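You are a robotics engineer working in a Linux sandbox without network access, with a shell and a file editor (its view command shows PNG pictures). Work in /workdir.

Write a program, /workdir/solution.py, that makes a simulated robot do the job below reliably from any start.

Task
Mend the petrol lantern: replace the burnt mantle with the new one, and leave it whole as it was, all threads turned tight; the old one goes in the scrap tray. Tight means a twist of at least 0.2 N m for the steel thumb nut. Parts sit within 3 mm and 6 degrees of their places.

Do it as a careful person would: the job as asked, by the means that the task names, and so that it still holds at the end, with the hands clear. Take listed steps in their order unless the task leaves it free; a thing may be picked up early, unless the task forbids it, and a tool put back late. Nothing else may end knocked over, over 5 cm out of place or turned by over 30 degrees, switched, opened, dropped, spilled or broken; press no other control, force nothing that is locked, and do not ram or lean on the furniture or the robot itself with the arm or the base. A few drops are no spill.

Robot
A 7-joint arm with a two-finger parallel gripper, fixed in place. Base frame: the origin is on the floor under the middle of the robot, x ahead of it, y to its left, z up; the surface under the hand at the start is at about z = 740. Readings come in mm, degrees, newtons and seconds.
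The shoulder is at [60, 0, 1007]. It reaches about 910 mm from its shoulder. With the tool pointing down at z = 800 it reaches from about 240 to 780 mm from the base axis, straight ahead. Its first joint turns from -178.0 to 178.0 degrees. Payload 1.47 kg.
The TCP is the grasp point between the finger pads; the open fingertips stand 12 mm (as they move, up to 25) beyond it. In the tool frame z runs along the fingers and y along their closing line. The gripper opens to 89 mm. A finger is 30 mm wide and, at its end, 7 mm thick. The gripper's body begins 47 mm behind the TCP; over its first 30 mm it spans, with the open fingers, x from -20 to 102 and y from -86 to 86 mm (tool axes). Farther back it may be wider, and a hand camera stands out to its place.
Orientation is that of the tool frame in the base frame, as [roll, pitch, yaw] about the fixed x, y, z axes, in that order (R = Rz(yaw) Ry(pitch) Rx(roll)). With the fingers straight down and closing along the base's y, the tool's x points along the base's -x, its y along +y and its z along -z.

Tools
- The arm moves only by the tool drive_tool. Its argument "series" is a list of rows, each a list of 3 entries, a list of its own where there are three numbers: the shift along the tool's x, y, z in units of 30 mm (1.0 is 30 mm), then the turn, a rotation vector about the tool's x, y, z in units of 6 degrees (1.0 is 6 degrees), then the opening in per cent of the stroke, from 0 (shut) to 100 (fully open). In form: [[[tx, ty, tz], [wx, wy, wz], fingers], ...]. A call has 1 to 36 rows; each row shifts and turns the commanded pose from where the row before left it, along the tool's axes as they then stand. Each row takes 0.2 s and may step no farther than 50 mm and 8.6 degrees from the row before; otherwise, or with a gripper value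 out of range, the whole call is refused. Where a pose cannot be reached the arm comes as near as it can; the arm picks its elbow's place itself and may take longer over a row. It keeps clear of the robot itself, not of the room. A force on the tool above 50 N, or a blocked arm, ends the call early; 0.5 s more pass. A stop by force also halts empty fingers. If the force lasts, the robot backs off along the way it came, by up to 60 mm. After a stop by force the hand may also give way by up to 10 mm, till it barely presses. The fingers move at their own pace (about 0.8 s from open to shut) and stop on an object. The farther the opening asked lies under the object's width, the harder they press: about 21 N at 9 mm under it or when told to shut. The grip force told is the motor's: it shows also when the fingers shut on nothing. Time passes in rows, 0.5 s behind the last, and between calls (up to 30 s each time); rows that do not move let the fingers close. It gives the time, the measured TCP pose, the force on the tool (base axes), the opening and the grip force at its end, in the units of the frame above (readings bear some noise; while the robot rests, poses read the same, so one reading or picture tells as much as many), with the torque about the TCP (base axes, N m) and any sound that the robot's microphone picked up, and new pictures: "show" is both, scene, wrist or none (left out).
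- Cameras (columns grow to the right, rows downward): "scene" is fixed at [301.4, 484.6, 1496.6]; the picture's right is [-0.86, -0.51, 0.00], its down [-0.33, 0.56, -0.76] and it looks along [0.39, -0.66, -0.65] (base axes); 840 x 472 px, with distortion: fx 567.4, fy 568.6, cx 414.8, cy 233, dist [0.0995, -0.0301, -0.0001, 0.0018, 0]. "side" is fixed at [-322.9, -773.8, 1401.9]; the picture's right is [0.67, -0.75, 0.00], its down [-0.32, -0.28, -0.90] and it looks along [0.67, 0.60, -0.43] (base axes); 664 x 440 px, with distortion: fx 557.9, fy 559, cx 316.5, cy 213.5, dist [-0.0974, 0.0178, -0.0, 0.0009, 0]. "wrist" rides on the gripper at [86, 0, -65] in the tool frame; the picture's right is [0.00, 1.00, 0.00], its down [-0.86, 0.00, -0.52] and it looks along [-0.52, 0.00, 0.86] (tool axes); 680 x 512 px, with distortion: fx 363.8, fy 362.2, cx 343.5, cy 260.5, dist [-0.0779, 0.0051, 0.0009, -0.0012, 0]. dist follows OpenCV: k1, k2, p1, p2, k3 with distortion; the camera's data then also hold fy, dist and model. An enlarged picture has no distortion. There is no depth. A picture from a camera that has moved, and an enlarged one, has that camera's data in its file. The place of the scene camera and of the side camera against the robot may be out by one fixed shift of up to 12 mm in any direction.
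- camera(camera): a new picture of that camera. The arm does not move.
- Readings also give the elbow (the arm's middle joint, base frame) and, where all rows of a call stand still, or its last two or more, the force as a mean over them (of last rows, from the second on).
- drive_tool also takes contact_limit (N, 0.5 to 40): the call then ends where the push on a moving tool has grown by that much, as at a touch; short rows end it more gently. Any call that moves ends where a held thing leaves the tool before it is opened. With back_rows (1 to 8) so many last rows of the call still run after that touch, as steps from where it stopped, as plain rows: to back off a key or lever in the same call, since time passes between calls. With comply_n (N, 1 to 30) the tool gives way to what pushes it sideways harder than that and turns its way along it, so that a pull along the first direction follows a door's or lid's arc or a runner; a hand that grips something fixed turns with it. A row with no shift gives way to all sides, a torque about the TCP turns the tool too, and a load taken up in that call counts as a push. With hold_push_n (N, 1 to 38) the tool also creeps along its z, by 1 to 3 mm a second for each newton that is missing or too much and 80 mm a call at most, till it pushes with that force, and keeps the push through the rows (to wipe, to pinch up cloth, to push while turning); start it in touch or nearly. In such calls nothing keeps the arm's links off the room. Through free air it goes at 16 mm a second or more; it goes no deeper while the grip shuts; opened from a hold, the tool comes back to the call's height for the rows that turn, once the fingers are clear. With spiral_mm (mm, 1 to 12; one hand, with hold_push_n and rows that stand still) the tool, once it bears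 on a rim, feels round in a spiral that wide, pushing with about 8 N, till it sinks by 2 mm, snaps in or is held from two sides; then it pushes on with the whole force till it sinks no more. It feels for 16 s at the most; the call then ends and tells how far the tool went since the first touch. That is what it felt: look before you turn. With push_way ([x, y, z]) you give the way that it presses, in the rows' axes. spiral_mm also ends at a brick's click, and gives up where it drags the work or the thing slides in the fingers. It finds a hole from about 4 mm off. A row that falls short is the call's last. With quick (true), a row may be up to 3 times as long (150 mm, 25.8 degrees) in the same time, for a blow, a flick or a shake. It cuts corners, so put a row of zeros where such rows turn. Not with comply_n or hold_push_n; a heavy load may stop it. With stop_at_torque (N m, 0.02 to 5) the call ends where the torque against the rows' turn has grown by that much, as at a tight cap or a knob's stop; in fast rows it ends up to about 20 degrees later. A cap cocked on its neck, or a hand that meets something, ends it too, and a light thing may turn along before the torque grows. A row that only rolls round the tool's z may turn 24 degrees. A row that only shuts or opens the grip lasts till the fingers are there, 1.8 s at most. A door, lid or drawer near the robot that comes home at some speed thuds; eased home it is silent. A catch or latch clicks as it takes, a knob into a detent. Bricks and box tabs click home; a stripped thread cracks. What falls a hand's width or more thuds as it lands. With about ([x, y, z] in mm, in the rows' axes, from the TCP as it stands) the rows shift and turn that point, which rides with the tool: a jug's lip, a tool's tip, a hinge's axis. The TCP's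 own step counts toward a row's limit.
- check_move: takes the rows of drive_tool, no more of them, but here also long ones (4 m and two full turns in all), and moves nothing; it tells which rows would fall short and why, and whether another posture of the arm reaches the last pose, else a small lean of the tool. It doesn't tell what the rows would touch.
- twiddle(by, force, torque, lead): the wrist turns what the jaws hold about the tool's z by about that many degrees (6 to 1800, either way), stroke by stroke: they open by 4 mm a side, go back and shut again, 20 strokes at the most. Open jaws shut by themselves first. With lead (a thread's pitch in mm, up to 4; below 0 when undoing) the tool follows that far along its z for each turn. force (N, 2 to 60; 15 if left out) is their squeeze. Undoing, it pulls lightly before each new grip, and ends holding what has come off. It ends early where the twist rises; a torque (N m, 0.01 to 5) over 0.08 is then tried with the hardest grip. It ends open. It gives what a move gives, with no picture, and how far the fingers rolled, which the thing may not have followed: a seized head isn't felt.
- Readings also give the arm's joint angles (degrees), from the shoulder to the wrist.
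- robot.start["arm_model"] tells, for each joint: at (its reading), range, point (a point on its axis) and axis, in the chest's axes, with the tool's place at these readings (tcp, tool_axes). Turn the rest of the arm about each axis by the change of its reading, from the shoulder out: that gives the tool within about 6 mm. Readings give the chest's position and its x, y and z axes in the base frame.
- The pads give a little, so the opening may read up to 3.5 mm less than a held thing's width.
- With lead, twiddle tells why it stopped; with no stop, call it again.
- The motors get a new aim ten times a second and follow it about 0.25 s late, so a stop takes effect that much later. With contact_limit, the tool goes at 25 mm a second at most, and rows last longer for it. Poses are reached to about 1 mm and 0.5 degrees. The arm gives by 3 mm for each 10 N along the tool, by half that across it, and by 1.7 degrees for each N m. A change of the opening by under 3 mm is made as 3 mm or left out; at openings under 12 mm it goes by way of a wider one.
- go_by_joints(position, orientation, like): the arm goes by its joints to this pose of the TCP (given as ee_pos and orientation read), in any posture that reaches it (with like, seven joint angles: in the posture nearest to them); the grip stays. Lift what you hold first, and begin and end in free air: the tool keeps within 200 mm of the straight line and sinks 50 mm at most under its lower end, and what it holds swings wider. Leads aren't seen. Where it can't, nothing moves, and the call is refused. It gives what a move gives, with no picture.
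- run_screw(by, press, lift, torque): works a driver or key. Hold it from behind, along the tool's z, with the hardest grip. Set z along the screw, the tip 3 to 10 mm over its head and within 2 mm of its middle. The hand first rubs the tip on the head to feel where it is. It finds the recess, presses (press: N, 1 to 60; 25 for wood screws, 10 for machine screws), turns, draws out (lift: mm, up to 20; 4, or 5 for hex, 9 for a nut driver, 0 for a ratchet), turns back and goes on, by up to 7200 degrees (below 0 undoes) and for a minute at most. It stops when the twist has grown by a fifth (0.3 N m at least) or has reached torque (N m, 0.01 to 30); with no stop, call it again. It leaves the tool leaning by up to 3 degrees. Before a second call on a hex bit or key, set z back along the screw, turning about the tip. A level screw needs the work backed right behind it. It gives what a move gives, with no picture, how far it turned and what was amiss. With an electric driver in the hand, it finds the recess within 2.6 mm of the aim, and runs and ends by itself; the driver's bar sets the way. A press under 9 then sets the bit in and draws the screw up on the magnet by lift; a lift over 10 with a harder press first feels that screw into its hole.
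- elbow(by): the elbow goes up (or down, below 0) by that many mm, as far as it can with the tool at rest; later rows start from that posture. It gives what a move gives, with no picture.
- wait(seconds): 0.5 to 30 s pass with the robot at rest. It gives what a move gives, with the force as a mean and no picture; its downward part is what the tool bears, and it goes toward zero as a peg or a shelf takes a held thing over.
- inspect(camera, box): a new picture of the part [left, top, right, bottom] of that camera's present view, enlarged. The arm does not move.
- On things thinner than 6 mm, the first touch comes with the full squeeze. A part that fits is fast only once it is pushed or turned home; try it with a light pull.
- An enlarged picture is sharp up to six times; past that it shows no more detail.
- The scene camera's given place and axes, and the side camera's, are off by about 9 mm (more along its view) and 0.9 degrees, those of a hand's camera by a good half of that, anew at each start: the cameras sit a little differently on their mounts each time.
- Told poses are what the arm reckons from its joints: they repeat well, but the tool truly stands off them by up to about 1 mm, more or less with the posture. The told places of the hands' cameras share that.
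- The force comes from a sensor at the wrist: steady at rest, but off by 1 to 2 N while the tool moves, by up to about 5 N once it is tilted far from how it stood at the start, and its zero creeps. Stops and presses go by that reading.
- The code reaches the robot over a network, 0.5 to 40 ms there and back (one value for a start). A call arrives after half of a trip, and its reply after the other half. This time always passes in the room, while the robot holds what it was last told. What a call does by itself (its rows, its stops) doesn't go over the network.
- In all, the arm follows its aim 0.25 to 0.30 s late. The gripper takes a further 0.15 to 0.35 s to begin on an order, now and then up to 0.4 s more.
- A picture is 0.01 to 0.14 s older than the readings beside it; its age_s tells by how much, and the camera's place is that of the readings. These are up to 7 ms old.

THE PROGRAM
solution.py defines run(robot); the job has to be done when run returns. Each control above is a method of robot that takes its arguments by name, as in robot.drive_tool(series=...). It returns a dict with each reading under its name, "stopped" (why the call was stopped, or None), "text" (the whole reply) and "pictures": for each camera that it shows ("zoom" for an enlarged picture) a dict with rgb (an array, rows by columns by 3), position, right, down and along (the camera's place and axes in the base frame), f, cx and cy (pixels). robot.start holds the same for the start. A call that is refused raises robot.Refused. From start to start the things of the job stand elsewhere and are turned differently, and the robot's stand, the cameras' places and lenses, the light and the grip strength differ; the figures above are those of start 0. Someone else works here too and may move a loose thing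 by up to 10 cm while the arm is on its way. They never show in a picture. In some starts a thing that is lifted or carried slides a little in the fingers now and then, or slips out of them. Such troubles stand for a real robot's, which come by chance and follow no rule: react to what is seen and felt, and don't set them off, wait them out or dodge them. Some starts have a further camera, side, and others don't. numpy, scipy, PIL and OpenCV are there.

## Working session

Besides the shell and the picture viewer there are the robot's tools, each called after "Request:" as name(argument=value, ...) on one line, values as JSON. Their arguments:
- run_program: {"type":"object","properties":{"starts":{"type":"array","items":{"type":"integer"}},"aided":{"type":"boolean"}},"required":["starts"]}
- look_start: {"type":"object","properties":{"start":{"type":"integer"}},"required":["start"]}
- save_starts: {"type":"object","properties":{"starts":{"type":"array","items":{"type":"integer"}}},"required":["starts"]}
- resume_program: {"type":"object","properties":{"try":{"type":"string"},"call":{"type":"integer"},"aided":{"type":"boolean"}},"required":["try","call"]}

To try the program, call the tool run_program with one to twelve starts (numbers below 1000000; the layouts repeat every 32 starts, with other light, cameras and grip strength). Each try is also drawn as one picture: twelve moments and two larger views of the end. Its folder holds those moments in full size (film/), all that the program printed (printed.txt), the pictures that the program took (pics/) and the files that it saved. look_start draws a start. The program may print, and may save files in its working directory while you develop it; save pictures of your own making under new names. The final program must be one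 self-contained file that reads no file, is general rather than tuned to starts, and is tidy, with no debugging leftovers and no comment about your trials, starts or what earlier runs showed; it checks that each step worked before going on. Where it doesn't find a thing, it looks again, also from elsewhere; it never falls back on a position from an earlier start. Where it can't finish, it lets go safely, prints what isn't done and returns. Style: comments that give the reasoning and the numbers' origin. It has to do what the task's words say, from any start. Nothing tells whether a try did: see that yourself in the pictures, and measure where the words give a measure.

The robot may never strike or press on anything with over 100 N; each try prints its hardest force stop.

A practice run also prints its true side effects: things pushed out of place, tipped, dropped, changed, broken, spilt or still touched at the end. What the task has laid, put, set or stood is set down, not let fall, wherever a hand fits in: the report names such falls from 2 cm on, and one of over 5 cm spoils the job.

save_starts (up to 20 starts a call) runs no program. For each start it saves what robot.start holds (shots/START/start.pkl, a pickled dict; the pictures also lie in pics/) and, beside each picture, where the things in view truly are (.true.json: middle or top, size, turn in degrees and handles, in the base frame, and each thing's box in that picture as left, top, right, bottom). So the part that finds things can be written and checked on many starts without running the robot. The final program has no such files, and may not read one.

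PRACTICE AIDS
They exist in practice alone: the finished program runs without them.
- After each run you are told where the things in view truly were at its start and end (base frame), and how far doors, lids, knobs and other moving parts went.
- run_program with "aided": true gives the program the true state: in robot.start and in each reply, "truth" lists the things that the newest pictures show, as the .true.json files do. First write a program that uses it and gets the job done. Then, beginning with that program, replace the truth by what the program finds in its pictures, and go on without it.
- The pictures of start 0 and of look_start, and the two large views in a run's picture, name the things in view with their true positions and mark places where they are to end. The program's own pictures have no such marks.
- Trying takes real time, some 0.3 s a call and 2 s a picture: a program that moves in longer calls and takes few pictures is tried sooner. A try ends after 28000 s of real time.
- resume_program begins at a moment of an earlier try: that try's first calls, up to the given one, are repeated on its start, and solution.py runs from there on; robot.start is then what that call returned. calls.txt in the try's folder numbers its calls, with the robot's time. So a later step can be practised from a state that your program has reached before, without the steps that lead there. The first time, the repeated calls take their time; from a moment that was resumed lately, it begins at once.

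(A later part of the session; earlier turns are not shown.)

```bash
cd /workdir; sed -n 330,640p src/f_job.py
```

```text
        yield from self.lantern.pos + ring(260, 0, 8)

    def seek(self, part, guesses=()):
        """Look for the part until a find is beyond doubt. If none is, the best is taken."""
        last = at_height(part.middle, TABLE) if part.pose else self.lantern.pos
        finds = [self.finds_on_table(part, itertools.chain(guesses, self.places_to_search(part, last)))]
        if part.pose:
            finds.insert(0 if apart(last, self.lantern.pos) < 100 else 1, self.finds_on_lantern(part))
        # The parts score about 0.45 over their least share, other things at most 0.2.
        best, found = part.least + 0.2, False
        for score, pose, perched in itertools.chain(*finds):
            if score > best:
                best, found, part.pose, part.perched = score, True, pose, perched
            if best >= part.least + 0.3:
                break
        if not found:
            raise Trouble(f"the {part.name} is not to be found")
        # One that slips out over its seat may well fall back into it.
        part.fitted = bool(length(part.pose.pos - self.lantern.apply(part.seat)) < 4 and part.pose.lean < 8)

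    def find_mantle(self):
        """First where the overview shows something small and white, then anywhere."""
        places = self.table.places(self.lantern.pos, 80, 480, 12)
        self.seek(self.mantle, find_colours(self.views, MANTLE_COLOURS, places, 0.2))
        self.table.clear_round(self.mantle.middle, 28)

    def find_tray(self):
        """In the latest views, and if it is not in them, in new ones to either side."""
        places = self.table.places(self.lantern.pos, 110, 480, 40)
        for aside in (0, 25, -25):
            if aside:
                around = polar(radius(self.lantern.pos), azimuth(self.lantern.pos) + aside, TABLE)
                self.views = [picture for picture, _ in self.overview(around)]
            found = find_colours(self.views, TRAY_COLOURS, places, 0.3)
            if found:
                self.tray = found[0]
                return
        raise Trouble("the scrap tray is not to be seen")

    # ------------------------------------------------------------ choosing poses

    def loose(self, but):
        return [p for p in self.parts if p.pose and not p.fitted and p is not but]

    def posts(self, but):
        """The lantern and the loose parts as upright cylinders: (place, radius, height)."""
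        # From the bottom up: the tank with its knobs, the plate, the globe's ring, burner and pin.
        core = [(76, 95), (60, PLATE_Z), (34, 112), (11, BURNER_Z), (6, 141)]
        core += [(13, 165)] * (self.burnt.fitted or self.mantle.fitted) + [(29, 187)] * self.globe.fitted
        core += [(42, 208), (21, 237)] * self.hood.fitted
        posts = [(self.lantern.pos, r, top) for r, top in core]
        posts += [(self.lantern.apply(nut.seat), 14 if self.hood.fitted else 6, 210) for nut in self.nuts]
        return posts + [(p.middle, max(p.radius, p.height / 2), p.height) for p in self.loose(but)]

    def choose(self, part, poses, dislike):
        """The cost and index of the tool pose with the most room and the least dislike."""
        costs = self.table.costs(poses, part.opening, self.posts(part)) + dislike
        return costs.min(), costs.argmin()

    def grasps(self, part, pose):
        """The tool poses that could take a loose part, and a dislike for each."""
        options = self.grasps_from_top(part, pose) if pose.lean < (60 if part.perched else 30) else []
        options += self.grasps_from_side(part, pose) if pose.lean >= 30 else []
        # Next to another thing the fingers may have to take it with their edges.
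        options = [(grasp.shifted(x * unit(grasp.rot[:, 0] * [1, 1, 0])), dislike + abs(x))
                   for grasp, dislike in options for x in (0, -7, 7)]
        return [grasp for grasp, _ in options], np.array([dislike for _, dislike in options])

    def grasps_from_top(self, part, pose):
        """Along its axis if there is room and reach for that, else tilted."""
        lean = swing_onto(UP, pose.rot[:, 2])
        ears, options = heading(lean.T @ pose.rot[:, 0]), []
        yaws = ears + np.array([-90, 90]) if part is self.hood else np.arange(0, 360, 12)
        for yaw, tilt in itertools.product(yaws, (-24, -12, 0, 8, 16, 24, 32, 40, 48)):
            # The middle of the pads, 10 beyond the TCP, stays at the same place on the part.
            rot = lean @ tool(yaw, tilt)
            options.append((Pose(pose.apply((part.grip_z - 10) * UP) - 10 * rot[:, 2], rot),
                            4 * bool(tilt) + abs(tilt) / 8 + abs(wrap(yaw - azimuth(pose.pos))) / 200))
        return options

    def grasps_from_side(self, part, pose):
        """Tilted towards its foot, the hand can stand a lying part up by swinging back to -30.
        One that is upside down gets onto its side that way. Other grasps only serve to take it to
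        a better place; so does that of a nut by its faces, for when it has rolled against something.
        """
        axis, upside_down, options = heading(pose.rot[:, 2]), pose.lean > 170, []
        sides = {NUT: (0, 90, 180, 270), HOOD: (180,)}.get(part.shape, (0, 180))
        for skew in range(0, 360, 15) if upside_down else [a + b for a in sides for b in (-14, 0, 14)]:
            askew = 0 if upside_down else abs(wrap(skew, 180))
            waist = part.middle_at(pose) if askew > 45 else pose.apply(part.waist * UP)
            for tilt in (-28, -15, 0, 15, 30, 40, 48, 60):
                # The pads' lowest corner takes it, and stays 2.5 or more over the table.
                rot = tool(axis + skew, tilt)
                grasp = Pose(waist - rot @ [-10 * np.sin(np.radians(tilt)), 0, 18.5], rot)
                grasp = grasp.shifted(max(TABLE + 2.5 - grasp.apply(FINGERTIP)[:, 2].min(), 0) * UP)
                rights = tilt == 60 if pose.lean > 100 else -rot[:, 2] @ pose.rot[:, 2] > 0.85
                helps = rights and not askew and part is not self.burnt
                dislike = 2 * (tilt < 0) if helps else 8 + abs(tilt) / 15 + min(askew / 4, 6)
                options.append((grasp, dislike))
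        return options

    def free_spots(self, part):
        """Places on the bare table, and a dislike for those near its edges or near other things."""
        bearing = azimuth(self.lantern.pos)
        # Between these radii the upright hand can both stand on the table and rise to transit height.
        spots = np.array([polar(r, bearing + a, TABLE)
                          for r in range(340, 600, 30) for a in range(-68, 69, 4)])
        room = self.table.gaps(spots, self.posts(part)) - part.radius
        margin = self.table.at(self.table.to_wide, spots) - part.radius
        dislike = np.maximum(55 - room, 0) / 4 + np.maximum(110 - margin, 0) / 15
        best = np.argsort(dislike + apart(spots, self.hand.pose.pos) / 100)
        best = best[(room[best] > 15) & (margin[best] > 25)][:60]
        return spots[best], dislike[best]

    # ------------------------------------------------------------ taking and setting down

    def close_on(self, part):
        """Shut the jaws and check by their width that the part is between them."""
        self.hand.grip(0)
        if not min(part.width, part.height) - 4 < self.hand.width < part.width + 4:
            self.hand.grip(part.opening)
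            return False
        part.held = self.hand.pose.inverse() @ part.pose
        return True

    def go_round(self, part, grasp):
        """From the waiting place bring the open jaws round the part. False if that fails."""
        hand, away = self.hand, back_off(grasp.rot)
        # One look on the way in and one with the jaws round it, in case it has been moved.
        for reach, within in ((20, 12), (6, 4 + 3 * part.perched)):
            before = part.pose
            if not self.sight(part, reach) or length(part.pose.rot[:, 2] - before.rot[:, 2]) > 0.2:
                return False
            moved = part.middle - part.middle_at(before)
            if length(moved) > within:
                return False
            spin = wrap(part.pose.yaw - before.yaw, 180) if part is self.hood else 0
            grasp = Pose(grasp.pos + moved, turn(spin * UP) @ grasp.rot)
            if reach == 20:
                hand.settle(grasp.shifted(away), 1)
                if hand.move(grasp, 5, contact_limit=4):
                    # With the fingertips on something next to it, the pads may still reach it.
                    return length(hand.pose.pos - grasp.pos) < 4
        hand.settle(grasp, 0.6)
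        return True

    def try_grasp(self, part, grasp):
        """Grip the loose part with that tool pose and lift it. False if it is not held then."""
        hand, away = self.hand, back_off(grasp.rot)
        hand.rise()
        hand.grip(part.opening)
        hand.travel(grasp.shifted(away))
        if self.go_round(part, grasp) and self.close_on(part):
            self.measure_grasp(part)
            if not part.perched:
                hand.load = part
                hand.shift(away, 10)
                return True
            # The globe may hang over the mantle, and is then drawn partly along its axis.
            hanging = part is self.globe and part.pose.lean < 60
            if self.draw_out(part, 90 * unit(UP + hanging * part.pose.rot[:, 2])):
                return True
        hand.move(Pose(grasp.pos + away, hand.aim.rot), 15)
        return False

    def pick_up(self, part):
        """Take a loose part, with another grasp than those that failed. False if this one fails too."""
        if part is self.globe and part.pose.lean > 60 and not part.perched:  # either end may go up
            ends = part.pose, part.about(part.middle, part.pose.rot @ turn([180, 0, 0]))
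            part.pose = min(ends, key=lambda end: self.choose(part, *self.grasps(part, end))[0])
        poses, dislike = self.grasps(part, part.pose)
        for failed in part.failures:
            dislike += [20 * (length(p.pos - failed.pos) < 6 and length(turn_of(failed.rot.T @ p.rot)) < 20)
                        for p in poses]
        cost, i = self.choose(part, poses, dislike)
        if not np.isfinite(cost):
            raise Trouble(f"the {part.name} lies where the hand cannot get at it")
        taken = self.try_grasp(part, poses[i])
        part.failures = () if taken else (*part.failures, poses[i])
        return taken

    def draw_out(self, part, by):
        """Lift the gripped part. If it sticks, put it back and let go."""
        hand, start = self.hand, self.hand.pose
        hand.load = part
        # 12 N is less than the lantern weighs, so a part that sticks does not lift it.
        if hand.shift(by, np.clip(length(by) / 10, 2.5, 5), contact_limit=12):
            if length(hand.pose.pos - start.pos) < 0.7 * length(by):
                hand.move(start, 5)
                self.release(part)
                return False
        part.fitted = part.perched = False
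        return True

    def measure_grasp(self, part):
        """The part still rests where it was, so one picture tells how the jaws have shifted it."""
        hand, pose = self.hand, part.pose
        picture = hand.look(part.middle, part.radius + 22)
        axis, across, waist = pose.rot[:, 2], hand.pose.rot[:, 1], pose.apply(part.waist * UP)
        between = (axis @ across) * across  # the jaws square it up, by its side or by its faces
        rot = swing_onto(axis, unit(max(axis - between, between, key=length))) @ pose.rot
        centred = Pose(waist - across * hand.pose.inverse().apply(waist)[1] - part.waist * rot[:, 2], rot)
        spin = 2 if part is self.hood or 30 < pose.lean < 170 else 0
        freedom = (2, 2, 2, 3, 3, 3) if part.perched else (1, 1, 0.2, 0, 0, spin)
        share, pose = match(picture, part.shape_at(pose), [centred], grid(2.5, 0.5), 0.5, freedom)
        part.held = hand.pose.inverse() @ (pose if share >= 0.75 * FIT else centred)

    def lower(self, depth, limit):
        """Go down until something is touched; slowly, since a stop comes 0.25 s late."""
        return self.hand.shift(-depth * UP, 1.2, contact_limit=limit)

    def release(self, part):
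        """Open the jaws and note where the part stays."""
        self.hand.load = None
        part.pose = self.hand.pose @ part.held
        self.hand.grip(part.opening)

    def set_down(self, part, goal):
        """From the waiting place go down to goal until the part stands, and let go of it."""
        hand = self.hand
        hand.settle(goal.shifted(back_off(goal.rot)), 2)
        touched = hand.move(goal.shifted(14 * UP), 5, contact_limit=4) or self.lower(20, 3)
        # A part that has slid up in the fingers stands lower than reckoned.
        if not touched and hand.pose.pos[2] > TABLE + 34:
            self.lower(hand.pose.pos[2] - TABLE - 30, 3)
        self.release(part)
        hand.move(hand.pose.shifted(back_off(goal.rot)), 15)

    def held_at_lean(self, part, lean):
        """The held part's orientation at that lean, if tilting the hand can give it, else None.

        The camera must stay over the table, and the fingers may reach at most 6 under the part.
        The hood's wide foot rights it from a lean of 30.
        """
        tilts = np.arange(-32, 63)
        poses = [part.resting(UP, tool(0, tilt) @ part.held.rot) for tilt in tilts]
        pose = poses[np.argmin([abs(p.lean - lean) for p in poses] + np.abs(tilts) / 100)]
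        clear = (pose @ part.held.inverse()).apply(FINGERTIP)[:, 2].min() > TABLE - 6
        return pose.rot if clear and abs(pose.lean - lean) < (30 if part is self.hood else 10) else None

    def park(self, part):
        """Set the held part on a free spot, as nearly upright as this grasp allows. If it is
        left lying, then the way round that lets the next grasp stand it up."""
        hand = self.hand
        spots, crowded = self.free_spots(part)
        for lean in part.leans:
            rot = self.held_at_lean(part, lean)
            if rot is None or not len(spots):
                continue
            rests = [part.resting(spot, turn(a * UP) @ rot) for spot in spots for a in range(0, 360, 20)]
            poses = [rest @ part.held.inverse() for rest in rests]
            ways = np.array([apart(p.pos, hand.pose.pos) for p in poses])
            swings = np.array([abs(wrap(tool_yaw(p.rot) - tool_yaw(hand.pose.rot))) for p in poses])
            dislike = np.repeat(crowded, 18) + ways / 100 + swings / 200
            if lean:
                grasps, dislikes = self.grasps(part, rests[0])
                again = rests[0].inverse() @ grasps[dislikes.argmin()]
                next_grasps = [rest @ again for rest in rests]
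                dislike += self.table.costs(next_grasps, part.opening, self.posts(part))
            cost, i = self.choose(part, poses, dislike)
            if np.isfinite(cost):
                hand.travel(poses[i].shifted(back_off(poses[i].rot)))
                self.set_down(part, poses[i])
                part.pose = Pose(at_height(part.pose.pos, rests[i].pos[2]), rests[i].rot)
                return True
        raise Trouble(f"there is no room to set the {part.name} down")

    # ------------------------------------------------------------ work on the lantern

    def tool_at_lantern(self, part):
        """The hood is held with the jaws along its ears. For the rest the jaws pass between the
        posts, turned 35 off square so that the near stud does not hide the burner."""
        offsets = (-90, 90) if part is self.hood else (-145, -35, 35, 145)
        bearing = azimuth(self.lantern.pos)
        return tool(min(self.lantern.yaw + np.array(offsets), key=lambda y: abs(wrap(y - bearing))))

    def reach_into_lantern(self, part, seat, clear, tilt=0):
        """Bring the open jaws round a part of the lantern, after a look from clear above it."""
        hand = self.hand
        for _ in range(4):
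            rot = self.tool_at_lantern(part) if not tilt else tool(azimuth(self.lantern.pos), tilt)
            hand.grip(part.opening)
            hand.travel(Pose(self.lantern.apply(seat) + (part.grip_z + clear) * UP, rot))
            if not self.sight_lantern(hand.look(self.lantern.apply(160 * UP), 100)):
                self.seek_lantern()
                continue
            part.pose = self.lantern @ Pose(seat)
            grasp = Pose(part.pose.apply(part.grip_z * UP), rot)
            hand.settle(grasp.shifted(clear * UP), 0.8)
            if not hand.move(grasp, 5, contact_limit=4):
                hand.settle(grasp, 0.6)
                return
            hand.move(grasp.shifted(clear * UP), 15)
        raise Trouble(f"the jaws do not get round the {part.name}")

    def carry_lantern(self, shift, spin):
        """Lift the whole lantern by its cap, and set it down shifted and turned that much."""
        hand = self.hand
        tilt = np.clip((max(radius(self.lantern.pos), radius(self.lantern.pos + shift)) - 620) / 4, 1, 35)
        self.reach_into_lantern(self.hood, self.hood.seat - 2 * UP, 45, tilt)
        before = self.lantern
        if self.close_on(self.hood):
            start, hand.load = hand.pose, self.hood
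            try:
                # Its 16 N bend the arm by 8 mm, so it hangs free only after more than that.
                hand.shift(13 * UP, 2)
                hand.move(Pose(hand.pose.pos + shift, turn(spin * UP) @ start.rot), 8)
                hand.shift((start.pos[2] - hand.pose.pos[2] - 1) * UP, 2, contact_limit=25)
            except Dropped:
                print("The lantern slipped out of the fingers.")
            after = hand.pose @ start.inverse() @ before
```

```bash
cd /workdir; sed -n 640,930p src/f_job.py
```

```text
            after = hand.pose @ start.inverse() @ before
            self.lantern = Pose(at_height(after.pos, TABLE), turn(after.yaw * UP))
            self.release(self.hood)
        hand.shift(45 * UP, 15)
        if not self.sight_lantern(hand.look(self.lantern.apply(160 * UP), 100)):
            self.seek_lantern()
        self.carried += self.lantern.pos - before.pos
        self.spun += wrap(self.lantern.yaw - before.yaw)

    def draw_lantern_near(self):
        """The nuts are turned with the tool upright, which the arm can do out to a radius of 662,
        and the globe is lifted out to 635. A lantern beyond that is brought in for the time."""
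        for attempt in range(4):
            bearing, r = azimuth(self.lantern.pos), radius(self.lantern.pos)
            if r < 640 and max(radius(self.lantern.apply(nut.seat)) for nut in self.nuts) < 666:
                return
            skew = wrap(self.lantern.yaw + 90 - bearing, 180)
            spin = 0 if attempt else -np.clip(skew, -20, 20)
            inward = r - min(633, 660 - POST_X * abs(np.sin(np.radians(skew + spin))))
            self.carry_lantern(-inward * way(bearing), spin)
        raise Trouble("the lantern could not be brought within reach")

    def put_lantern_back(self):
        """Undo the carrying, to well within the 50 mm and 30 degrees that the task allows."""
        for _ in range(2):
            if length(self.carried) > 10 or abs(self.spun) > 8:
                self.carry_lantern(-self.carried, -self.spun)

    def lift_out(self, part):
        """Draw the gripped part straight up, clear of what it sat on."""
        if not self.draw_out(part, (part.entry + 4) * UP):
            return False
        self.hand.shift((part.hover - part.entry - 4) * UP, 15)
        return True

    def lift_off(self, part):
        """Take a part off the lantern that only rests on it."""
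        for _ in range(3):
            self.reach_into_lantern(part, part.seat, 45)
            if self.close_on(part) and self.lift_out(part):
                return
            self.hand.shift(45 * UP, 15)
        raise Trouble(f"the {part.name} does not come off")

    def bring(self, part, put):
        """Take the part from wherever it is and call put, which is False if the grasp does not suit."""
        for _ in range(12):  # standing a fallen part up takes up to four grasps
            try:
                if part.fitted:
                    self.unscrew(part) if part.shape is NUT else self.lift_off(part)
                elif not self.pick_up(part):
                    self.seek(part)
                    continue
                if put(part):
                    return
                self.park(part)
            except Dropped:
                print(f"The {part.name} slipped out of the fingers.")
                part.fitted = False
                self.hand.rise()
                self.hand.grip(part.opening)
                self.seek(part)
        raise Trouble(f"the {part.name} could not be brought to its place")

    def scrap(self, part):
        """Set the held part down in the middle of the tray, after a look whether that is still there."""
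        hand = self.hand
        for _ in range(3):
            rot = hand.pose.rot @ part.held.rot
            rests = [part.resting(self.tray, turn(a * UP) @ rot).shifted(4 * UP) for a in range(0, 360, 15)]
            poses = [rest @ part.held.inverse() for rest in rests]
            poses = [Pose(p.pos, p.rot @ turn([0, tilt, 0])) for tilt in (0, 10, 20, 30) for p in poses]
            self.table.clear_round(self.tray, 50)
            cost, i = self.choose(part, poses, np.repeat([0, 2, 3, 4], len(rests)))
            if not np.isfinite(cost):
                return False
            hand.travel(poses[i].shifted(back_off(poses[i].rot)))
            found = find_colours([hand.look()], TRAY_COLOURS, disc(self.tray, 130), 0.3)
            if found and apart(found[0], self.tray) < 18:
                self.set_down(part, poses[i])
                return True
            self.views = [self.look_down_on(self.tray, None, z=1100)]
            self.find_tray()
        raise Trouble("the scrap tray does not stay in sight")

    def measure_held(self, part, picture):
        """See whether the part has slid or swung in the jaws, and mask it for the lantern's fit."""
        hand = self.hand
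        pose = hand.pose @ part.held
        share = refine(picture, part.shape, pose, (0.1, 0.1, 0.1, 0, 0, 0), reaches=(0.4,))[0]
        x, y, z = hand.pose.rot.T
        pad = hand.pose.apply(10 * UP)
        turns = [turn(a * y) @ turn(b * z) for a in range(-24, 25, 4)
                 for b in (range(-15, 16, 3) if part is self.hood else [0])]
        swung = [Pose(pad + t @ (pose.pos - pad), t @ pose.rot) for t in turns]
        freedom = (2, 0.3, 2, 2 if part is self.hood else 0.3, 3, 2 if part is self.hood else 0)
        slides = grid(14, 1.2, x, z)  # half a pad's width
        free_share, free = match(picture, part.shape, swung, slides, 1.2, freedom, hand.pose.rot)
        if free_share > share + 0.1:
            share, pose = free_share, free
            part.held = hand.pose.inverse() @ pose
        if not part.shape.glass:
            picture.covered |= picture.beyond(part.shape, pose) < 0.7
        return share >= 0.75 * FIT

    def goal_for(self, part, height):
        """The tool pose that holds the part upright, that high over its seat."""
        hand = self.hand
        now = hand.pose @ part.held
        lean = swing_onto(now.rot[:, 2], UP)
        if part is self.hood:
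            spin = wrap(self.lantern.yaw - heading(lean @ now.rot[:, 0]))
        else:
            spin = wrap(tool_yaw(self.tool_at_lantern(part)) - tool_yaw(lean @ hand.pose.rot))
        seat = Pose(self.lantern.apply(part.seat + height * UP), turn(spin * UP) @ lean @ now.rot)
        return seat @ part.held.inverse()

    def insert(self, part):
        """Put the held part on its seat and let go. False if it has to be gripped anew."""
        hand = self.hand
        if part.held.rot[2, 2] > -0.99:  # only a grasp from straight above fits between the posts
            return False
        hand.travel(self.goal_for(part, part.hover))
        # If it lands on an edge, the next tries aim a little to each side.
        for aside in [np.zeros(3)] * 2 + list(ring(1.0, 0, 4)) + list(ring(1.8, 0, 6)):
            picture = hand.look(self.lantern.apply(part.seat + (part.hover + 10) * UP), part.radius + 50)
            if not self.measure_held(part, picture) or (hand.pose @ part.held).lean > 15:
                return False
            if not self.sight_lantern(picture):
                self.seek_lantern()
                hand.travel(self.goal_for(part, part.hover))
                continue
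            goal = self.goal_for(part, 0).shifted(aside)
            hand.settle(goal.shifted(part.hover * UP), 0.8)
            if not hand.move(goal.shifted((part.entry + 4) * UP), 5, contact_limit=4):
                self.lower(part.entry + 10, 6)
            if hand.pose.pos[2] - goal.pos[2] < 3:
                self.release(part)
                part.fitted = True
                if part.shape is not NUT:
                    hand.shift(45 * UP, 15)
                return True
            hand.move(goal.shifted(part.hover * UP), 10)
        return False

    # ------------------------------------------------------------ the nuts

    def centre_on(self, nut, joint):
        """Open, bring the last joint to that angle and grip the nut anew, right on its axis.

        Off its axis, the turning hand would walk the lantern across the table.
        Returns how far the nut stands over its tightened place.
        """
        hand = self.hand
        for _ in range(3):
            hand.grip(CIRCLING)
            hand.roll(joint - hand.last_joint)
            # Its close rims allow false fits, so the best of three heights is taken.
            picture = hand.look(nut.middle, 35)
            share, pose = max((match(picture, NUT, [nut.pose.shifted(z * UP)], grid(4, 0.7), 0.7,
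                                     (2, 2, 2, 0, 0, 0)) for z in (-1.5, 0, 1.5)), key=lambda fit: fit[0])
            if share >= FIT:
                nut.pose = pose
                hand.settle(Pose(pose.apply(nut.grip_z * UP), tool(tool_yaw(hand.pose.rot))))
                if self.close_on(nut):
                    return pose.pos[2] - TABLE - NUT_Z
            hand.shift(40 * UP, 10)
            self.reach_into_lantern(nut, at_height(nut.seat, nut.pose.pos[2] - TABLE), 40)
        raise Trouble("a nut is not between the jaws")

    def sight_nut_in_jaws(self, nut):
        """Two views half a turn apart correct the camera just where held parts are seen."""
        hand = self.hand
        hand.grip(CIRCLING)
        for joint in (-30, 150):
            hand.roll(joint - hand.last_joint)
            self.sight_nut(2 + self.nuts.index(nut), hand.look(nut.middle, 35), hand.pose, nut.pose.pos)
        self.adjust_mount()

    def unscrew(self, nut):
        """Undo the nut stroke by stroke, and end holding it over its stud."""
        hand = self.hand
        untouched = nut.pose is None
        self.reach_into_lantern(nut, nut.seat - untouched * NUT_TURNS * UP, 40)
        if untouched:
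            self.sight_nut_in_jaws(nut)
        for _ in range(20):
            height = self.centre_on(nut, SWEEP)
            hand.roll(-2 * SWEEP)
            if height + 2 * SWEEP / 360 > NUT_TURNS - 0.5:
                # A light pull tells whether the thread has let go.
                start = hand.aim
                if hand.shift(3 * UP, 0.6, contact_limit=3):
                    hand.move(start)
                elif self.lift_out(nut):
                    return
        raise Trouble("a nut does not come off")

    def screw_on(self, nut):
        """Set the nut on its stud, run it down until it seats, and tighten it."""
        hand = self.hand
        self.bring(nut, self.insert)
        for _ in range(16):
            height = self.centre_on(nut, -SWEEP)
            if height > NUT_TURNS - 1.5:
                hand.shift(-1.2 * UP, 1.2)  # about 3 N, so that the thread takes
            # It runs with under 0.04 N m; a stop high on the stud would not be its seat.
            if hand.roll(2 * SWEEP, stop_at_torque=0.12) and height < 2:
                break
        else:
            raise Trouble("a nut does not run down its stud")
        nut.twist = self.tighten(nut)
        hand.grip(CIRCLING)
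        hand.shift(40 * UP, 15)
        print(f"A nut is tightened with {nut.twist:.2f} N m.")

    def tighten(self, nut):
        """Turn on in small steps, and return the greatest twist read.

        The seated nut gains 0.01 N m a degree. The jaws slip over its knurl every 30 degrees, at
        0.2 to 0.35 N m by their strength. Each such slip takes it a little farther, so weak jaws
        go on for longer.
        """
        hand, most = self.hand, 0
        for _ in range(5):
            self.centre_on(nut, -90)
            for _ in range(60):
                hand.roll(2.5)
                most = max(most, hand.idle_twist - hand.twist)
                if most >= 1.4 * TIGHT:
                    return most
            if most >= 1.25 * TIGHT:
                break
        return most

    def check(self):
        """A last look from well above, where the hand also stays."""
        picture = self.look_down_on(self.lantern.apply(NUT_Z * UP), 110, z=1100)
        if not self.sight_lantern(picture):
            raise Trouble("the lantern does not look whole")
        if min(nut.twist for nut in self.nuts) < TIGHT:
            raise Trouble(f"the jaws slip round a nut before it has {TIGHT} N m")

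    def let_go(self):
        """Set down whatever is held and take the hand out of the way."""
        hand = self.hand
        try:
            if hand.load and not hand.load.fitted:
                self.park(hand.load)
            else:
                hand.load = None
                hand.grip(min(hand.width + 8, STROKE))
            hand.rise()
        except (Trouble, Dropped, self.robot.Refused) as why:
            print(f"The hand could not be cleared: {why}")


def run(robot):
    job = Job(robot)
    steps = [("find the lantern", job.survey),
             ("find the scrap tray", job.find_tray),
             ("find the new mantle", job.find_mantle),
             ("bring the lantern within reach", job.draw_lantern_near),
             ("take the first nut off", lambda: job.bring(job.nuts[0], job.park)),
             ("take the second nut off", lambda: job.bring(job.nuts[1], job.park)),
             ("take the hood off", lambda: job.bring(job.hood, job.park)),
             ("take the globe off", lambda: job.bring(job.globe, job.park)),
             ("put the burnt mantle in the tray", lambda: job.bring(job.burnt, job.scrap)),
             ("put the new mantle on", lambda: job.bring(job.mantle, job.insert)),
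             ("put the globe on", lambda: job.bring(job.globe, job.insert)),
             ("put the hood on", lambda: job.bring(job.hood, job.insert)),
             ("screw the first nut on", lambda: job.screw_on(job.nuts[0])),
             ("screw the second nut on", lambda: job.screw_on(job.nuts[1])),
             ("put the lantern back in its place", job.put_lantern_back),
             ("make sure that it is whole and tight", job.check)]
    for i, (_, step) in enumerate(steps):
        try:
            step()
        except Exception as why:  # whatever went wrong, no part is to stay in the hand
            job.let_go()
            print(f"Stopped: {why}. Not done: {'; '.join(name for name, _ in steps[i:])}.")
            return
    print("The lantern is mended.")
```

```bash
cd /workdir; cat src/d_hand.py; sed -n 1,119p src/a_basics.py
```

```text
# ---------------------------------------------------------------- the arm and its hand

class Dropped(Exception):
    """The part that was held has left the jaws."""


# A move by the joints may sink 50 under this height; the fingers still clear the leaflet then,
# and a held globe the studs.
TRANSIT = 1080.0
# From the arm model: the links between shoulder, elbow and wrist, the angles by which they
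# differ from the axes of joints 3 and 5, and the TCP's place from the wrist.
UPPER_ARM, FOREARM, UPPER_CRANK, FORE_CRANK = 297.7, 351.2, 10.2, 12.7
WRIST_ALONG, WRIST_ASIDE = 247, 76
REACH = UPPER_ARM + FOREARM - 9  # the elbow stays a little bent


def angle_between(a, b, axis):
    return np.degrees(np.arctan2((np.cross(a, b) * axis).sum(-1), (a * b).sum(-1)))


def posture(pos, rot):
    """The wrist's place and the joint angles of the plain posture: elbow up, joint 3 at zero."""
    z = rot[..., 2]
    hinge = way(azimuth(pos) + 90)  # the axis of joint 6, which depends on the wrist's place in turn
    for _ in range(5):
        hinge = unit(hinge - (hinge * z).sum(-1)[..., None] * z)
        wrist = pos - WRIST_ALONG * z - WRIST_ASIDE * np.cross(z, hinge)
        cos = (length(wrist - SHOULDER) ** 2 - UPPER_ARM ** 2 - FOREARM ** 2) / (2 * UPPER_ARM * FOREARM)
        bend = np.arccos(np.clip(cos, -1, 1))
        upper = (np.arctan2(radius(wrist), wrist[..., 2] - SHOULDER[2])
                 - np.arctan2(FOREARM * np.sin(bend), UPPER_ARM + FOREARM * np.cos(bend)))
        slope = (upper + bend + np.radians(FORE_CRANK))[..., None]
        forearm, left = np.sin(slope) * way(azimuth(wrist)) + np.cos(slope) * UP, way(azimuth(wrist) + 90)
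        hinge = np.cross(forearm, z)
        hinge = unit(hinge * np.where((hinge * left).sum(-1) < 0, -1, 1)[..., None] + 1e-3 * left)
    joints = [azimuth(wrist), np.degrees(upper) - UPPER_CRANK, 0 * bend,
              np.degrees(bend) + UPPER_CRANK + FORE_CRANK, angle_between(left, hinge, forearm),
              angle_between(forearm, z, hinge), angle_between(np.cross(z, hinge), rot[..., 0], z)]
    return wrist, np.stack(joints, -1)


def overhead(pos, rot):
    """The place at transit height over pos, drawn in as far as the reach demands."""
    high = pos + np.maximum(TRANSIT - pos[..., 2:], 0) * UP
    wrist = posture(high, rot)[0]
    allowed = np.sqrt(np.maximum((REACH - 5) ** 2 - (wrist[..., 2] - SHOULDER[2]) ** 2, 0))
    return high - np.maximum(radius(wrist) - allowed, 0)[..., None] * way(azimuth(wrist))


def box(xs, ys, zs):
    return np.array(list(itertools.product(xs, ys, zs)), float)


class Hand:
    """Turns wanted poses into rows for drive_tool and takes the wrist camera's pictures."""

    def __init__(self, robot):
        self.robot = robot
        self.opening = STROKE
        self.load = None  # the part that is being carried
        self.wood = 0.0   # the table's tints in this camera
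        self.read(robot.start)
        self.aim = self.pose  # the commanded pose, from which the next rows step
        self.lens = Picture(robot.start["pictures"]["wrist"])
        self.told_mount = self.mount = self.pose.inverse() @ self.lens.camera

    def read(self, reply):
        """Keep the readings that are used; twist is the torque about the tool's axis."""
        rot = Rotation.from_euler("xyz", reply["orientation"], degrees=True).as_matrix()
        self.pose = Pose(reply["ee_pos"], rot)
        self.last_joint = reply["joint angles"][6]
        self.width = reply["gripper_width"]
        self.twist = np.array(reply["moment"]) @ rot[:, 2]
        if self.opening > 0:
            self.idle_twist = self.twist  # the sensor's zero creeps

    def follow(self, reply, aim, limited=False):
        """Take in what a move tells. False if it ended early; only a limit may stop the arm."""
        self.read(reply)
        ended = reply["stopped"] or any(key.startswith("out of reach") for key in reply)
        self.aim = self.pose if ended else aim
        slipped = "left the tool" in (reply["stopped"] or "")
        if self.load and (slipped or self.width < min(self.load.width, self.load.height) - 8):
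            part, self.load = self.load, None
            part.pose = self.pose @ part.held
            raise Dropped
        if reply["stopped"] and not limited and not slipped:
            raise Trouble(f"the arm was stopped: {reply['stopped']}")
        return not ended

    def row(self, shift=(0, 0, 0), spin=(0, 0, 0)):
        """One row in drive_tool's units of 30 mm, 6 degrees and per cent."""
        return [[float(x) / 30 for x in shift], [float(x) / 6 for x in spin], 100 * self.opening / STROKE]

    def drive(self, rows, **limits):
        """Run the rows. True if they ended early."""
        for first in range(0, len(rows), 36):
            series, aim = rows[first:first + 36], self.aim
            for shift, spin, _ in series:
                aim = aim @ Pose(30 * np.array(shift), turn(6 * np.array(spin)))
            if not self.follow(self.robot.drive_tool(series=series, **limits), aim, bool(limits)):
                return True
        return False

    def rows_to(self, goal, step):
        """A straight move that turns the way round which the last joint (+-175) allows."""
        here = self.aim
        swing = wrap(tool_yaw(goal.rot) - tool_yaw(here.rot))
        last_joint = self.last_joint + wrap(azimuth(goal.pos) - azimuth(here.pos)) - swing
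        if abs(last_joint) > 168 and abs(swing) > 5:
            swing += 360 * np.sign(last_joint)
        lean = turn_of(here.rot.T @ turn(-swing * UP) @ goal.rot)
        shift = goal.pos - here.pos
        n = int(np.ceil(max(length(shift) / step, (abs(swing) + length(lean)) / 8, 1)))
        rots = [turn(swing * i / n * UP) @ here.rot @ turn(lean * i / n) for i in range(n + 1)]
        return [self.row(shift @ a / n, turn_of(a.T @ b)) for a, b in zip(rots, rots[1:])]

    def move(self, goal, step=40.0, then=(), **limits):
        """Go straight to goal in rows of that length. True if the move ended early."""
        stopped = self.drive(self.rows_to(goal, step) + [*then, self.row()], **limits)
        # Each move ends some 0.3 mm off by chance. Only a part of such a miss is taken for an
        # error in the reckoned aim; a large one means that the aim was lost.
        miss, askew = self.pose.pos - self.aim.pos, turn_of(self.aim.rot.T @ self.pose.rot)
        gain = 0.3 if length(miss) < 2 and length(askew) < 1.5 else 1
        self.aim = Pose(self.aim.pos + gain * miss, self.aim.rot @ turn(gain * askew))
        return stopped

    def settle(self, goal, within=0.4):
        """The arm leaves out steps of under 1 mm, so a miss is mended by way of a hop of 2."""
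        for _ in range(3):
            miss = (goal.pos - self.pose.pos) * [1, 1, 0.5]
            if length(miss) < within and length(turn_of(self.pose.rot.T @ goal.rot)) < 0.7:
                return
            self.move(goal.shifted(2 * UP), then=[self.row(-2 * UP @ goal.rot)])
        if length(goal.pos - self.pose.pos) > 4:
            raise Trouble("the arm does not reach a pose")

    def shift(self, by, step, **limits):
        """Move by that much without turning. True if the move ended early."""
        n = max(1, int(np.ceil(length(by) / step)))
        return self.drive([self.row(by @ self.aim.rot / n)] * n + [self.row()], **limits)

    def roll(self, angle, step=24.0, **limits):
        """Turn about the tool's axis; above zero is clockwise as seen from above."""
        n = max(1, int(np.ceil(abs(angle) / step)))
        return self.drive([self.row(spin=(0, 0, angle / n))] * n, **limits)

    def grip(self, opening):
        self.opening = opening
        self.drive([self.row()])

    def rise(self):
        if self.pose.pos[2] < TRANSIT - 5:
            self.move(Pose(overhead(self.pose.pos, self.pose.rot), self.pose.rot))

    def travel(self, goal):
        """Up, across and down again.

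        Across it goes by the joints, into the plain posture: over long rows the elbow would
        drift aside until the first joint is at its end.
        """
        self.rise()
        top = Pose(overhead(goal.pos, goal.rot), goal.rot)
        angles = Rotation.from_matrix(top.rot).as_euler("xyz", degrees=True)
        try:
            self.follow(self.robot.go_by_joints(position=top.pos.tolist(), orientation=angles.tolist(),
                                                like=posture(top.pos, top.rot)[1].tolist()), top)
        except self.robot.Refused:
            self.move(top)
        if goal.pos[2] < TRANSIT:
            self.move(goal)

    def look(self, point=None, half=None):
        """The whole view, or an enlarged one that spans half to either side of the point."""
        camera = self.lens.camera = self.pose @ self.mount
        if point is None:
            data = self.robot.camera(camera="wrist")["pictures"]["wrist"]
        else:
            size = np.minimum(half * self.lens.scale(point) * np.array([1, 0.85]), self.lens.size / 2)
            middle = np.clip(self.lens.project(point), size, self.lens.size - size)
            corners = [int(x) for x in np.r_[middle - size, middle + size]]
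            data = self.robot.inspect(camera="wrist", box=corners)["pictures"]["zoom"]
        picture = Picture(data, camera, self.wood)
        for side in (-1, 1):  # each finger's tip, and the thicker part and the links behind it
            for thick, end in ((8, 26), (14, 9), (40, -14)):
                ys = side * (self.width / 2 + np.array([0, thick]))
                picture.cover(self.pose.apply(box((-16, 16), ys, (-45, end))))
        return picture
"""Replace the burnt mantle of a petrol lantern.

The two thumb nuts, the hood and the globe come off and are set down on free spots of the table.
The burnt mantle goes into the scrap tray and the new one onto the burner; then the parts go back
in reverse order, and the nuts are tightened by the wrist's torque reading.

Things are found roughly by their colours, and exactly by fitting their edges in the wrist
camera's pictures. Every part is looked at just before it is taken, and every last stretch
towards something ends at a touch. A part that has been moved or has slipped is searched for.
"""
import itertools
from dataclasses import dataclass

import cv2
import numpy as np
from scipy.optimize import least_squares
from scipy.spatial.transform import Rotation

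# Lengths are in mm, angles in degrees, forces in N, all in the robot's base frame.
TABLE = 740.0                              # height of the table top, as given
SHOULDER = np.array([60.0, 0.0, 1007.0])   # as given; the first joint's axis runs through it
UP = np.array([0.0, 0.0, 1.0])
STROKE = 88.8                              # the jaws' reading when fully open


class Trouble(Exception):
    """A step that did not work and cannot be made good."""


def turn(vector):
    return Rotation.from_rotvec(vector, degrees=True).as_matrix()


def turn_of(matrix):
    return Rotation.from_matrix(matrix).as_rotvec(degrees=True)


def swing_onto(a, b):
    """The least turn that takes the direction a to b."""
    return Rotation.align_vectors([b], [a])[0].as_matrix()


def wrap(angle, span=360):
    return (angle + span / 2) % span - span / 2


def length(v):
    return np.linalg.norm(v, axis=-1)


def unit(v):
    return v / np.maximum(length(v), 1e-9)[..., None]


def way(angle):
    """The level direction with that heading."""
    a = np.radians(angle)
    return np.stack([np.cos(a), np.sin(a), 0 * a], -1)


def heading(v):
    return np.degrees(np.arctan2(v[..., 1], v[..., 0]))


def azimuth(p):
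    return heading(p - SHOULDER)


def radius(p):
    return length((p - SHOULDER)[..., :2])


def apart(p, q):
    """Distance as seen from above."""
    return length((p - q)[..., :2])


def at_height(p, z):
    return np.array([p[0], p[1], z])


def polar(r, angle, z):
    return at_height(SHOULDER + r * way(angle), z)


def tool(yaw, tilt=0):
    """Fingers down, camera towards yaw; tilt swings the fingers that way and the camera up."""
    return turn(yaw * UP) @ np.diag([1.0, -1.0, -1.0]) @ turn([0, tilt, 0])


def tool_yaw(rot):
    return heading(rot[:, 1]) + 90


class Pose:
    """A place and an orientation; a part's z axis is its axis of turning."""

    def __init__(self, pos, rot=np.eye(3)):
        self.pos, self.rot = np.array(pos, float), rot

    def __matmul__(self, other):
        return Pose(self.apply(other.pos), self.rot @ other.rot)

    def apply(self, points):
        return self.pos + points @ self.rot.T

    def inverse(self):
        return Pose(-self.pos @ self.rot, self.rot.T)

    def shifted(self, by):
        return Pose(self.pos + by, self.rot)

    @property
    def yaw(self):
        return heading(self.rot[:, 0])

    @property
    def lean(self):
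        return np.degrees(np.arccos(np.clip(self.rot[2, 2], -1, 1)))
```

```bash
cd /workdir; cat layouts.txt | head -70; ls runs | tail -30; cat dev/t14.py | head -40; python3 dev/t17.py
```

```text
0 [316.5, -304.5, 1202.3] [-180.0, 0.0, -180.0] [-0.2, -0.0, 1006.8] ['scene', 'wrist', 'side'] [-23.4, -10.7, -22.2, 88.2, -4.1, 101.7, 133.9]
      ('red petrol lantern', (616.0, -164.0, 843.0)) ([144.0, 144.0, 206.0], -99.0)
      ('new mantle', (424.0, -348.0, 763.0)) ([26.0, 26.0, 46.0], -147.0)
      ('glass globe', (616.0, -164.0, 886.0)) ([58.0, 58.0, 82.0], -99.0)
      ('lantern hood', (616.0, -164.0, 953.0)) ([132.0, 82.0, 48.0], -99.0)
      ('steel thumb nut', (624.0, -111.0, 941.0)) ([25.0, 25.0, 18.0], -99.0)
      ('steel thumb nut', (608.0, -216.0, 941.0)) ([25.0, 25.0, 18.0], -99.0)
      ('burnt mantle', (616.0, -164.0, 882.0)) ([26.0, 26.0, 46.0], -99.0)
      ('lamp scrap', (560.0, 40.0, 744.0)) ([124.0, 104.0], -90.0)
1 [11.6, -391.3, 1213.7] [-180.0, 0.0, 180.0] [-0.1, 0.0, 1007.1] ['scene', 'wrist', 'side'] [-96.5, -9.4, -0.4, 85.8, -0.1, 103.6, 83.1]
      ('red petrol lantern', (330.0, -530.0, 843.0)) ([144.0, 144.0, 206.0], 174.0)
      ('new mantle', (393.0, -720.0, 763.0)) ([26.0, 26.0, 46.0], -128.0)
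      ('glass globe', (330.0, -530.0, 886.0)) ([58.0, 58.0, 82.0], 174.0)
      ('lantern hood', (330.0, -530.0, 953.0)) ([132.0, 82.0, 48.0], 174.0)
      ('steel thumb nut', (382.0, -536.0, 941.0)) ([25.0, 25.0, 18.0], 174.0)
      ('steel thumb nut', (277.0, -525.0, 941.0)) ([25.0, 25.0, 18.0], 174.0)
      ('burnt mantle', (330.0, -530.0, 882.0)) ([26.0, 26.0, 46.0], 174.0)
      ('lamp scrap', (566.0, -438.0, 744.0)) ([124.0, 104.0], -135.0)
2 [193.6, -349.2, 1120.5] [-179.9, -0.1, -179.9] [0.1, -0.1, 1007.1] ['scene', 'wrist', 'side'] [-68.8, -19.3, -0.1, 111.2, -0.2, 88.1, 110.9]
      ('red petrol lantern', (430.0, -493.0, 843.0)) ([144.0, 144.0, 206.0], -95.0)
      ('new mantle', (278.0, -705.0, 763.0)) ([26.0, 26.0, 46.0], -78.0)
      ('glass globe', (430.0, -493.0, 886.0)) ([58.0, 58.0, 82.0], -95.0)
      ('lantern hood', (430.0, -493.0, 953.0)) ([132.0, 82.0, 48.0], -95.0)
      ('steel thumb nut', (435.0, -441.0, 941.0)) ([25.0, 25.0, 18.0], -95.0)
      ('steel thumb nut', (425.0, -546.0, 941.0)) ([25.0, 25.0, 18.0], -95.0)
      ('burnt mantle', (430.0, -493.0, 882.0)) ([26.0, 26.0, 46.0], -95.0)
      ('lamp scrap', (636.0, -368.0, 744.0)) ([124.0, 104.0], -135.0)
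3 [407.9, -272.4, 1188.2] [-180.0, -0.1, 179.9] [0.1, -0.2, 1006.9] ['scene', 'wrist', 'side'] [-21.7, -2.2, -15.8, 82.6, -0.6, 99.7, 142.5]
      ('red petrol lantern', (505.0, -3.0, 843.0)) ([144.0, 144.0, 206.0], -55.0)
      ('new mantle', (425.0, -176.0, 763.0)) ([26.0, 26.0, 46.0], 68.0)
      ('glass globe', (505.0, -3.0, 886.0)) ([58.0, 58.0, 82.0], -55.0)
      ('lantern hood', (505.0, -3.0, 953.0)) ([132.0, 82.0, 48.0], -55.0)
      ('steel thumb nut', (475.0, 41.0, 941.0)) ([25.0, 25.0, 18.0], -55.0)
      ('steel thumb nut', (536.0, -46.0, 941.0)) ([25.0, 25.0, 18.0], -55.0)
      ('burnt mantle', (505.0, -3.0, 882.0)) ([26.0, 26.0, 46.0], -55.0)
      ('lamp scrap', (560.0, 240.0, 744.0)) ([124.0, 104.0], -90.0)
4 [380.0, -41.2, 1207.8] [179.9, 0.0, 180.0] [0.1, -0.1, 1007.1] ['scene', 'wrist', 'side'] [-93.9, -46.1, 41.5, 96.2, 32.6, 117.5, 134.1]
      ('red petrol lantern', (384.0, -525.0, 843.0)) ([144.0, 144.0, 206.0], -128.0)
      ('new mantle', (274.0, -578.0, 763.0)) ([26.0, 26.0, 46.0], -43.0)
      ('glass globe', (384.0, -525.0, 886.0)) ([58.0, 58.0, 82.0], -128.0)
      ('lantern hood', (384.0, -525.0, 953.0)) ([132.0, 82.0, 48.0], -128.0)
      ('steel thumb nut', (416.0, -484.0, 941.0)) ([25.0, 25.0, 18.0], -128.0)
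      ('steel thumb nut', (351.0, -567.0, 941.0)) ([25.0, 25.0, 18.0], -128.0)
      ('burnt mantle', (384.0, -525.0, 882.0)) ([26.0, 26.0, 46.0], -128.0)
      ('lamp scrap', (530.0, -403.0, 744.0)) ([124.0, 104.0], -135.0)
5 [353.6, -124.8, 1131.6] [180.0, 0.0, 179.9] [-0.0, 0.1, 1007.0] ['scene', 'wrist', 'side'] [-95.5, -48.2, 40.6, 114.6, 30.0, 103.8, 122.1]
      ('red petrol lantern', (666.0, -173.0, 843.0)) ([144.0, 144.0, 206.0], -93.0)
      ('new mantle', (510.0, -287.0, 763.0)) ([26.0, 26.0, 46.0], 160.0)
      ('glass globe', (666.0, -173.0, 886.0)) ([58.0, 58.0, 82.0], -93.0)
      ('lantern hood', (666.0, -173.0, 953.0)) ([132.0, 82.0, 48.0], -93.0)
      ('steel thumb nut', (668.0, -121.0, 941.0)) ([25.0, 25.0, 18.0], -93.0)
      ('steel thumb nut', (663.0, -226.0, 941.0)) ([25.0, 25.0, 18.0], -93.0)
      ('burnt mantle', (666.0, -173.0, 882.0)) ([26.0, 26.0, 46.0], -93.0)
      ('lamp scrap', (572.0, 53.0, 744.0)) ([124.0, 104.0], 110.0)
      ('mantle block', (520.0, -210.0, 756.0)) ([60.0, 60.0, 32.0], -90.0)
6 [455.9, -176.7, 1108.8] [180.0, -0.1, 180.0] [-0.2, 0.2, 1007.0] ['scene', 'wrist', 'side'] [-52.4, -9.1, 25.5, 102.4, 3.9, 85.9, 152.5]
      ('red petrol lantern', (262.0, -472.0, 843.0)) ([144.0, 144.0, 206.0], 177.0)
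      ('new mantle', (335.0, -625.0, 763.0)) ([26.0, 26.0, 46.0], 64.0)
      ('glass globe', (262.0, -472.0, 886.0)) ([58.0, 58.0, 82.0], 177.0)
      ('lantern hood', (262.0, -472.0, 953.0)) ([132.0, 82.0, 48.0], 177.0)
      ('steel thumb nut', (315.0, -475.0, 941.0)) ([25.0, 25.0, 18.0], 177.0)
      ('steel thumb nut', (209.0, -470.0, 941.0)) ([25.0, 25.0, 18.0], 177.0)
      ('burnt mantle', (262.0, -472.0, 882.0)) ([26.0, 26.0, 46.0], 177.0)
      ('lamp scrap', (460.0, -403.0, 744.0)) ([124.0, 104.0], -135.0)
      ('scrap tray', (460.0, -403.0, 754.0)) ([130.0, 110.0, 28.0], -135.0)
7 [369.5, -102.5, 1135.6] [180.0, 0.0, 179.9] [0.0, 0.0, 1006.9] ['scene', 'wrist', 'side'] [-92.6, -47.5, 41.9, 112.8, 30.5, 104.2, 126.9]
      ('red petrol lantern', (406.0, -475.0, 843.0)) ([144.0, 144.0, 206.0], -86.0)
      ('new mantle', (216.0, -543.0, 763.0)) ([26.0, 26.0, 46.0], -141.0)
      ('glass globe', (406.0, -475.0, 886.0)) ([58.0, 58.0, 82.0], -86.0)
      ('lantern hood', (406.0, -475.0, 953.0)) ([132.0, 82.0, 48.0], -86.0)
026_start0
027_start11
027_start23
027_start3
027_start7
028_start11
028_start23
028_start3
029_start1024
029_start1057
029_start1090
029_start1123
029_start1156
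029_start1189
029_start1222
029_start1255
029_start1288
029_start1321
029_start1354
029_start1387
030_start1420
030_start1453
030_start1486
030_start1519
030_start1552
030_start1585
030_start1618
030_start1651
030_start1684
030_start1717
# offline: finds_on_lantern with logged pictures: t14.py RUN part above aside
import sys; A_=sys.argv[1:]; sys.argv=sys.argv[:1]
exec(open('/workdir/dev/ov.py').read())
for f in sorted(glob.glob('/workdir/src/[d-f]_*.py')): exec(open(f).read())
def offline(run,upto):
    log=getlog(run); j=Job.__new__(Job)
    j.nuts, j.hood, j.globe = [new_nut(-1), new_nut(1)], new_hood(), new_globe()
    j.burnt = new_mantle("burnt mantle", is_dark, fitted=True); j.mantle = new_mantle("new mantle", is_white, fitted=False)
    j.parts=j.nuts+[j.hood,j.globe,j.burnt,j.mantle]
    e=[e for e in log if e[0]=='fit' and e[2]=='LANTERN' and e[1]<upto and e[4]>.4][-1]; j.lantern=Pose(at_height(e[5][0],TABLE),e[5][1])
    m=log[-1][2]; j.table=Table(m[0]); j.table.clear(np.unpackbits(m[1])[:j.table.bare.size].reshape(j.table.bare.shape)>0)
    return j,log
if __name__=='__main__' and A_:
    run,name,a,b=A_[:4]; j,log=offline(run,int(a)); part=dict(nut0=j.nuts[0],nut1=j.nuts[1],hood=j.hood,globe=j.globe,burnt=j.burnt,mantle=j.mantle)[name]
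    pa,pb=getpic(run,int(a),log),getpic(run,int(b),log)
    j.look_down_on=lambda *x,**k: pa
    class H_: travel=lambda *x: None; look=lambda *x: pb
    j.hand=H_(); t=time.time(); fs=list(j.finds_on_lantern(part)); print('time',round(time.time()-t))
    for s,p,_ in fs: print(f'{s:.2f}',part.middle_at(p),f'lean {p.lean:.0f} to {heading(p.rot[:,2]):.0f}')
    sheet([draw(p,[(part.shape,fs[0][1])]) for p in (pa,pb)],2,800)
[ 437.36 -766.37  752.99] 89.99999999999999 -39.13777596140306 bearing -63.78466045405724 854.2395864950836
finite 0 inf
rel 25 tilt 60 ['s0 ball16 -12']
rel 39 tilt 60 ['s0 reach +10']
rel 11 tilt 48 ['s0 ball16 -25', 's1 ball16 -4']
rel 11 tilt 60 ['s0 ball7 -4', 's0 reach +4']
rel 25 tilt 40 ['s0 ball16 -9', 's0 reach +14']
rel 39 tilt 48 ['s0 reach +21', 's1 reach +3']
rel 11 tilt 40 ['s0 ball16 -34', 's0 reach +4', 's1 ball16 -23']
rel 25 tilt 48 ['s0 ball16 -17', 's0 reach +2', 's1 ball16 -5']
rel 39 tilt 40 ['s0 reach +33', 's1 reach +17', 's2 reach +2']
rel 11 tilt 30 ['s0 ball16 -28', 's0 reach +28', 's1 ball16 -3', 's1 reach +13']
```

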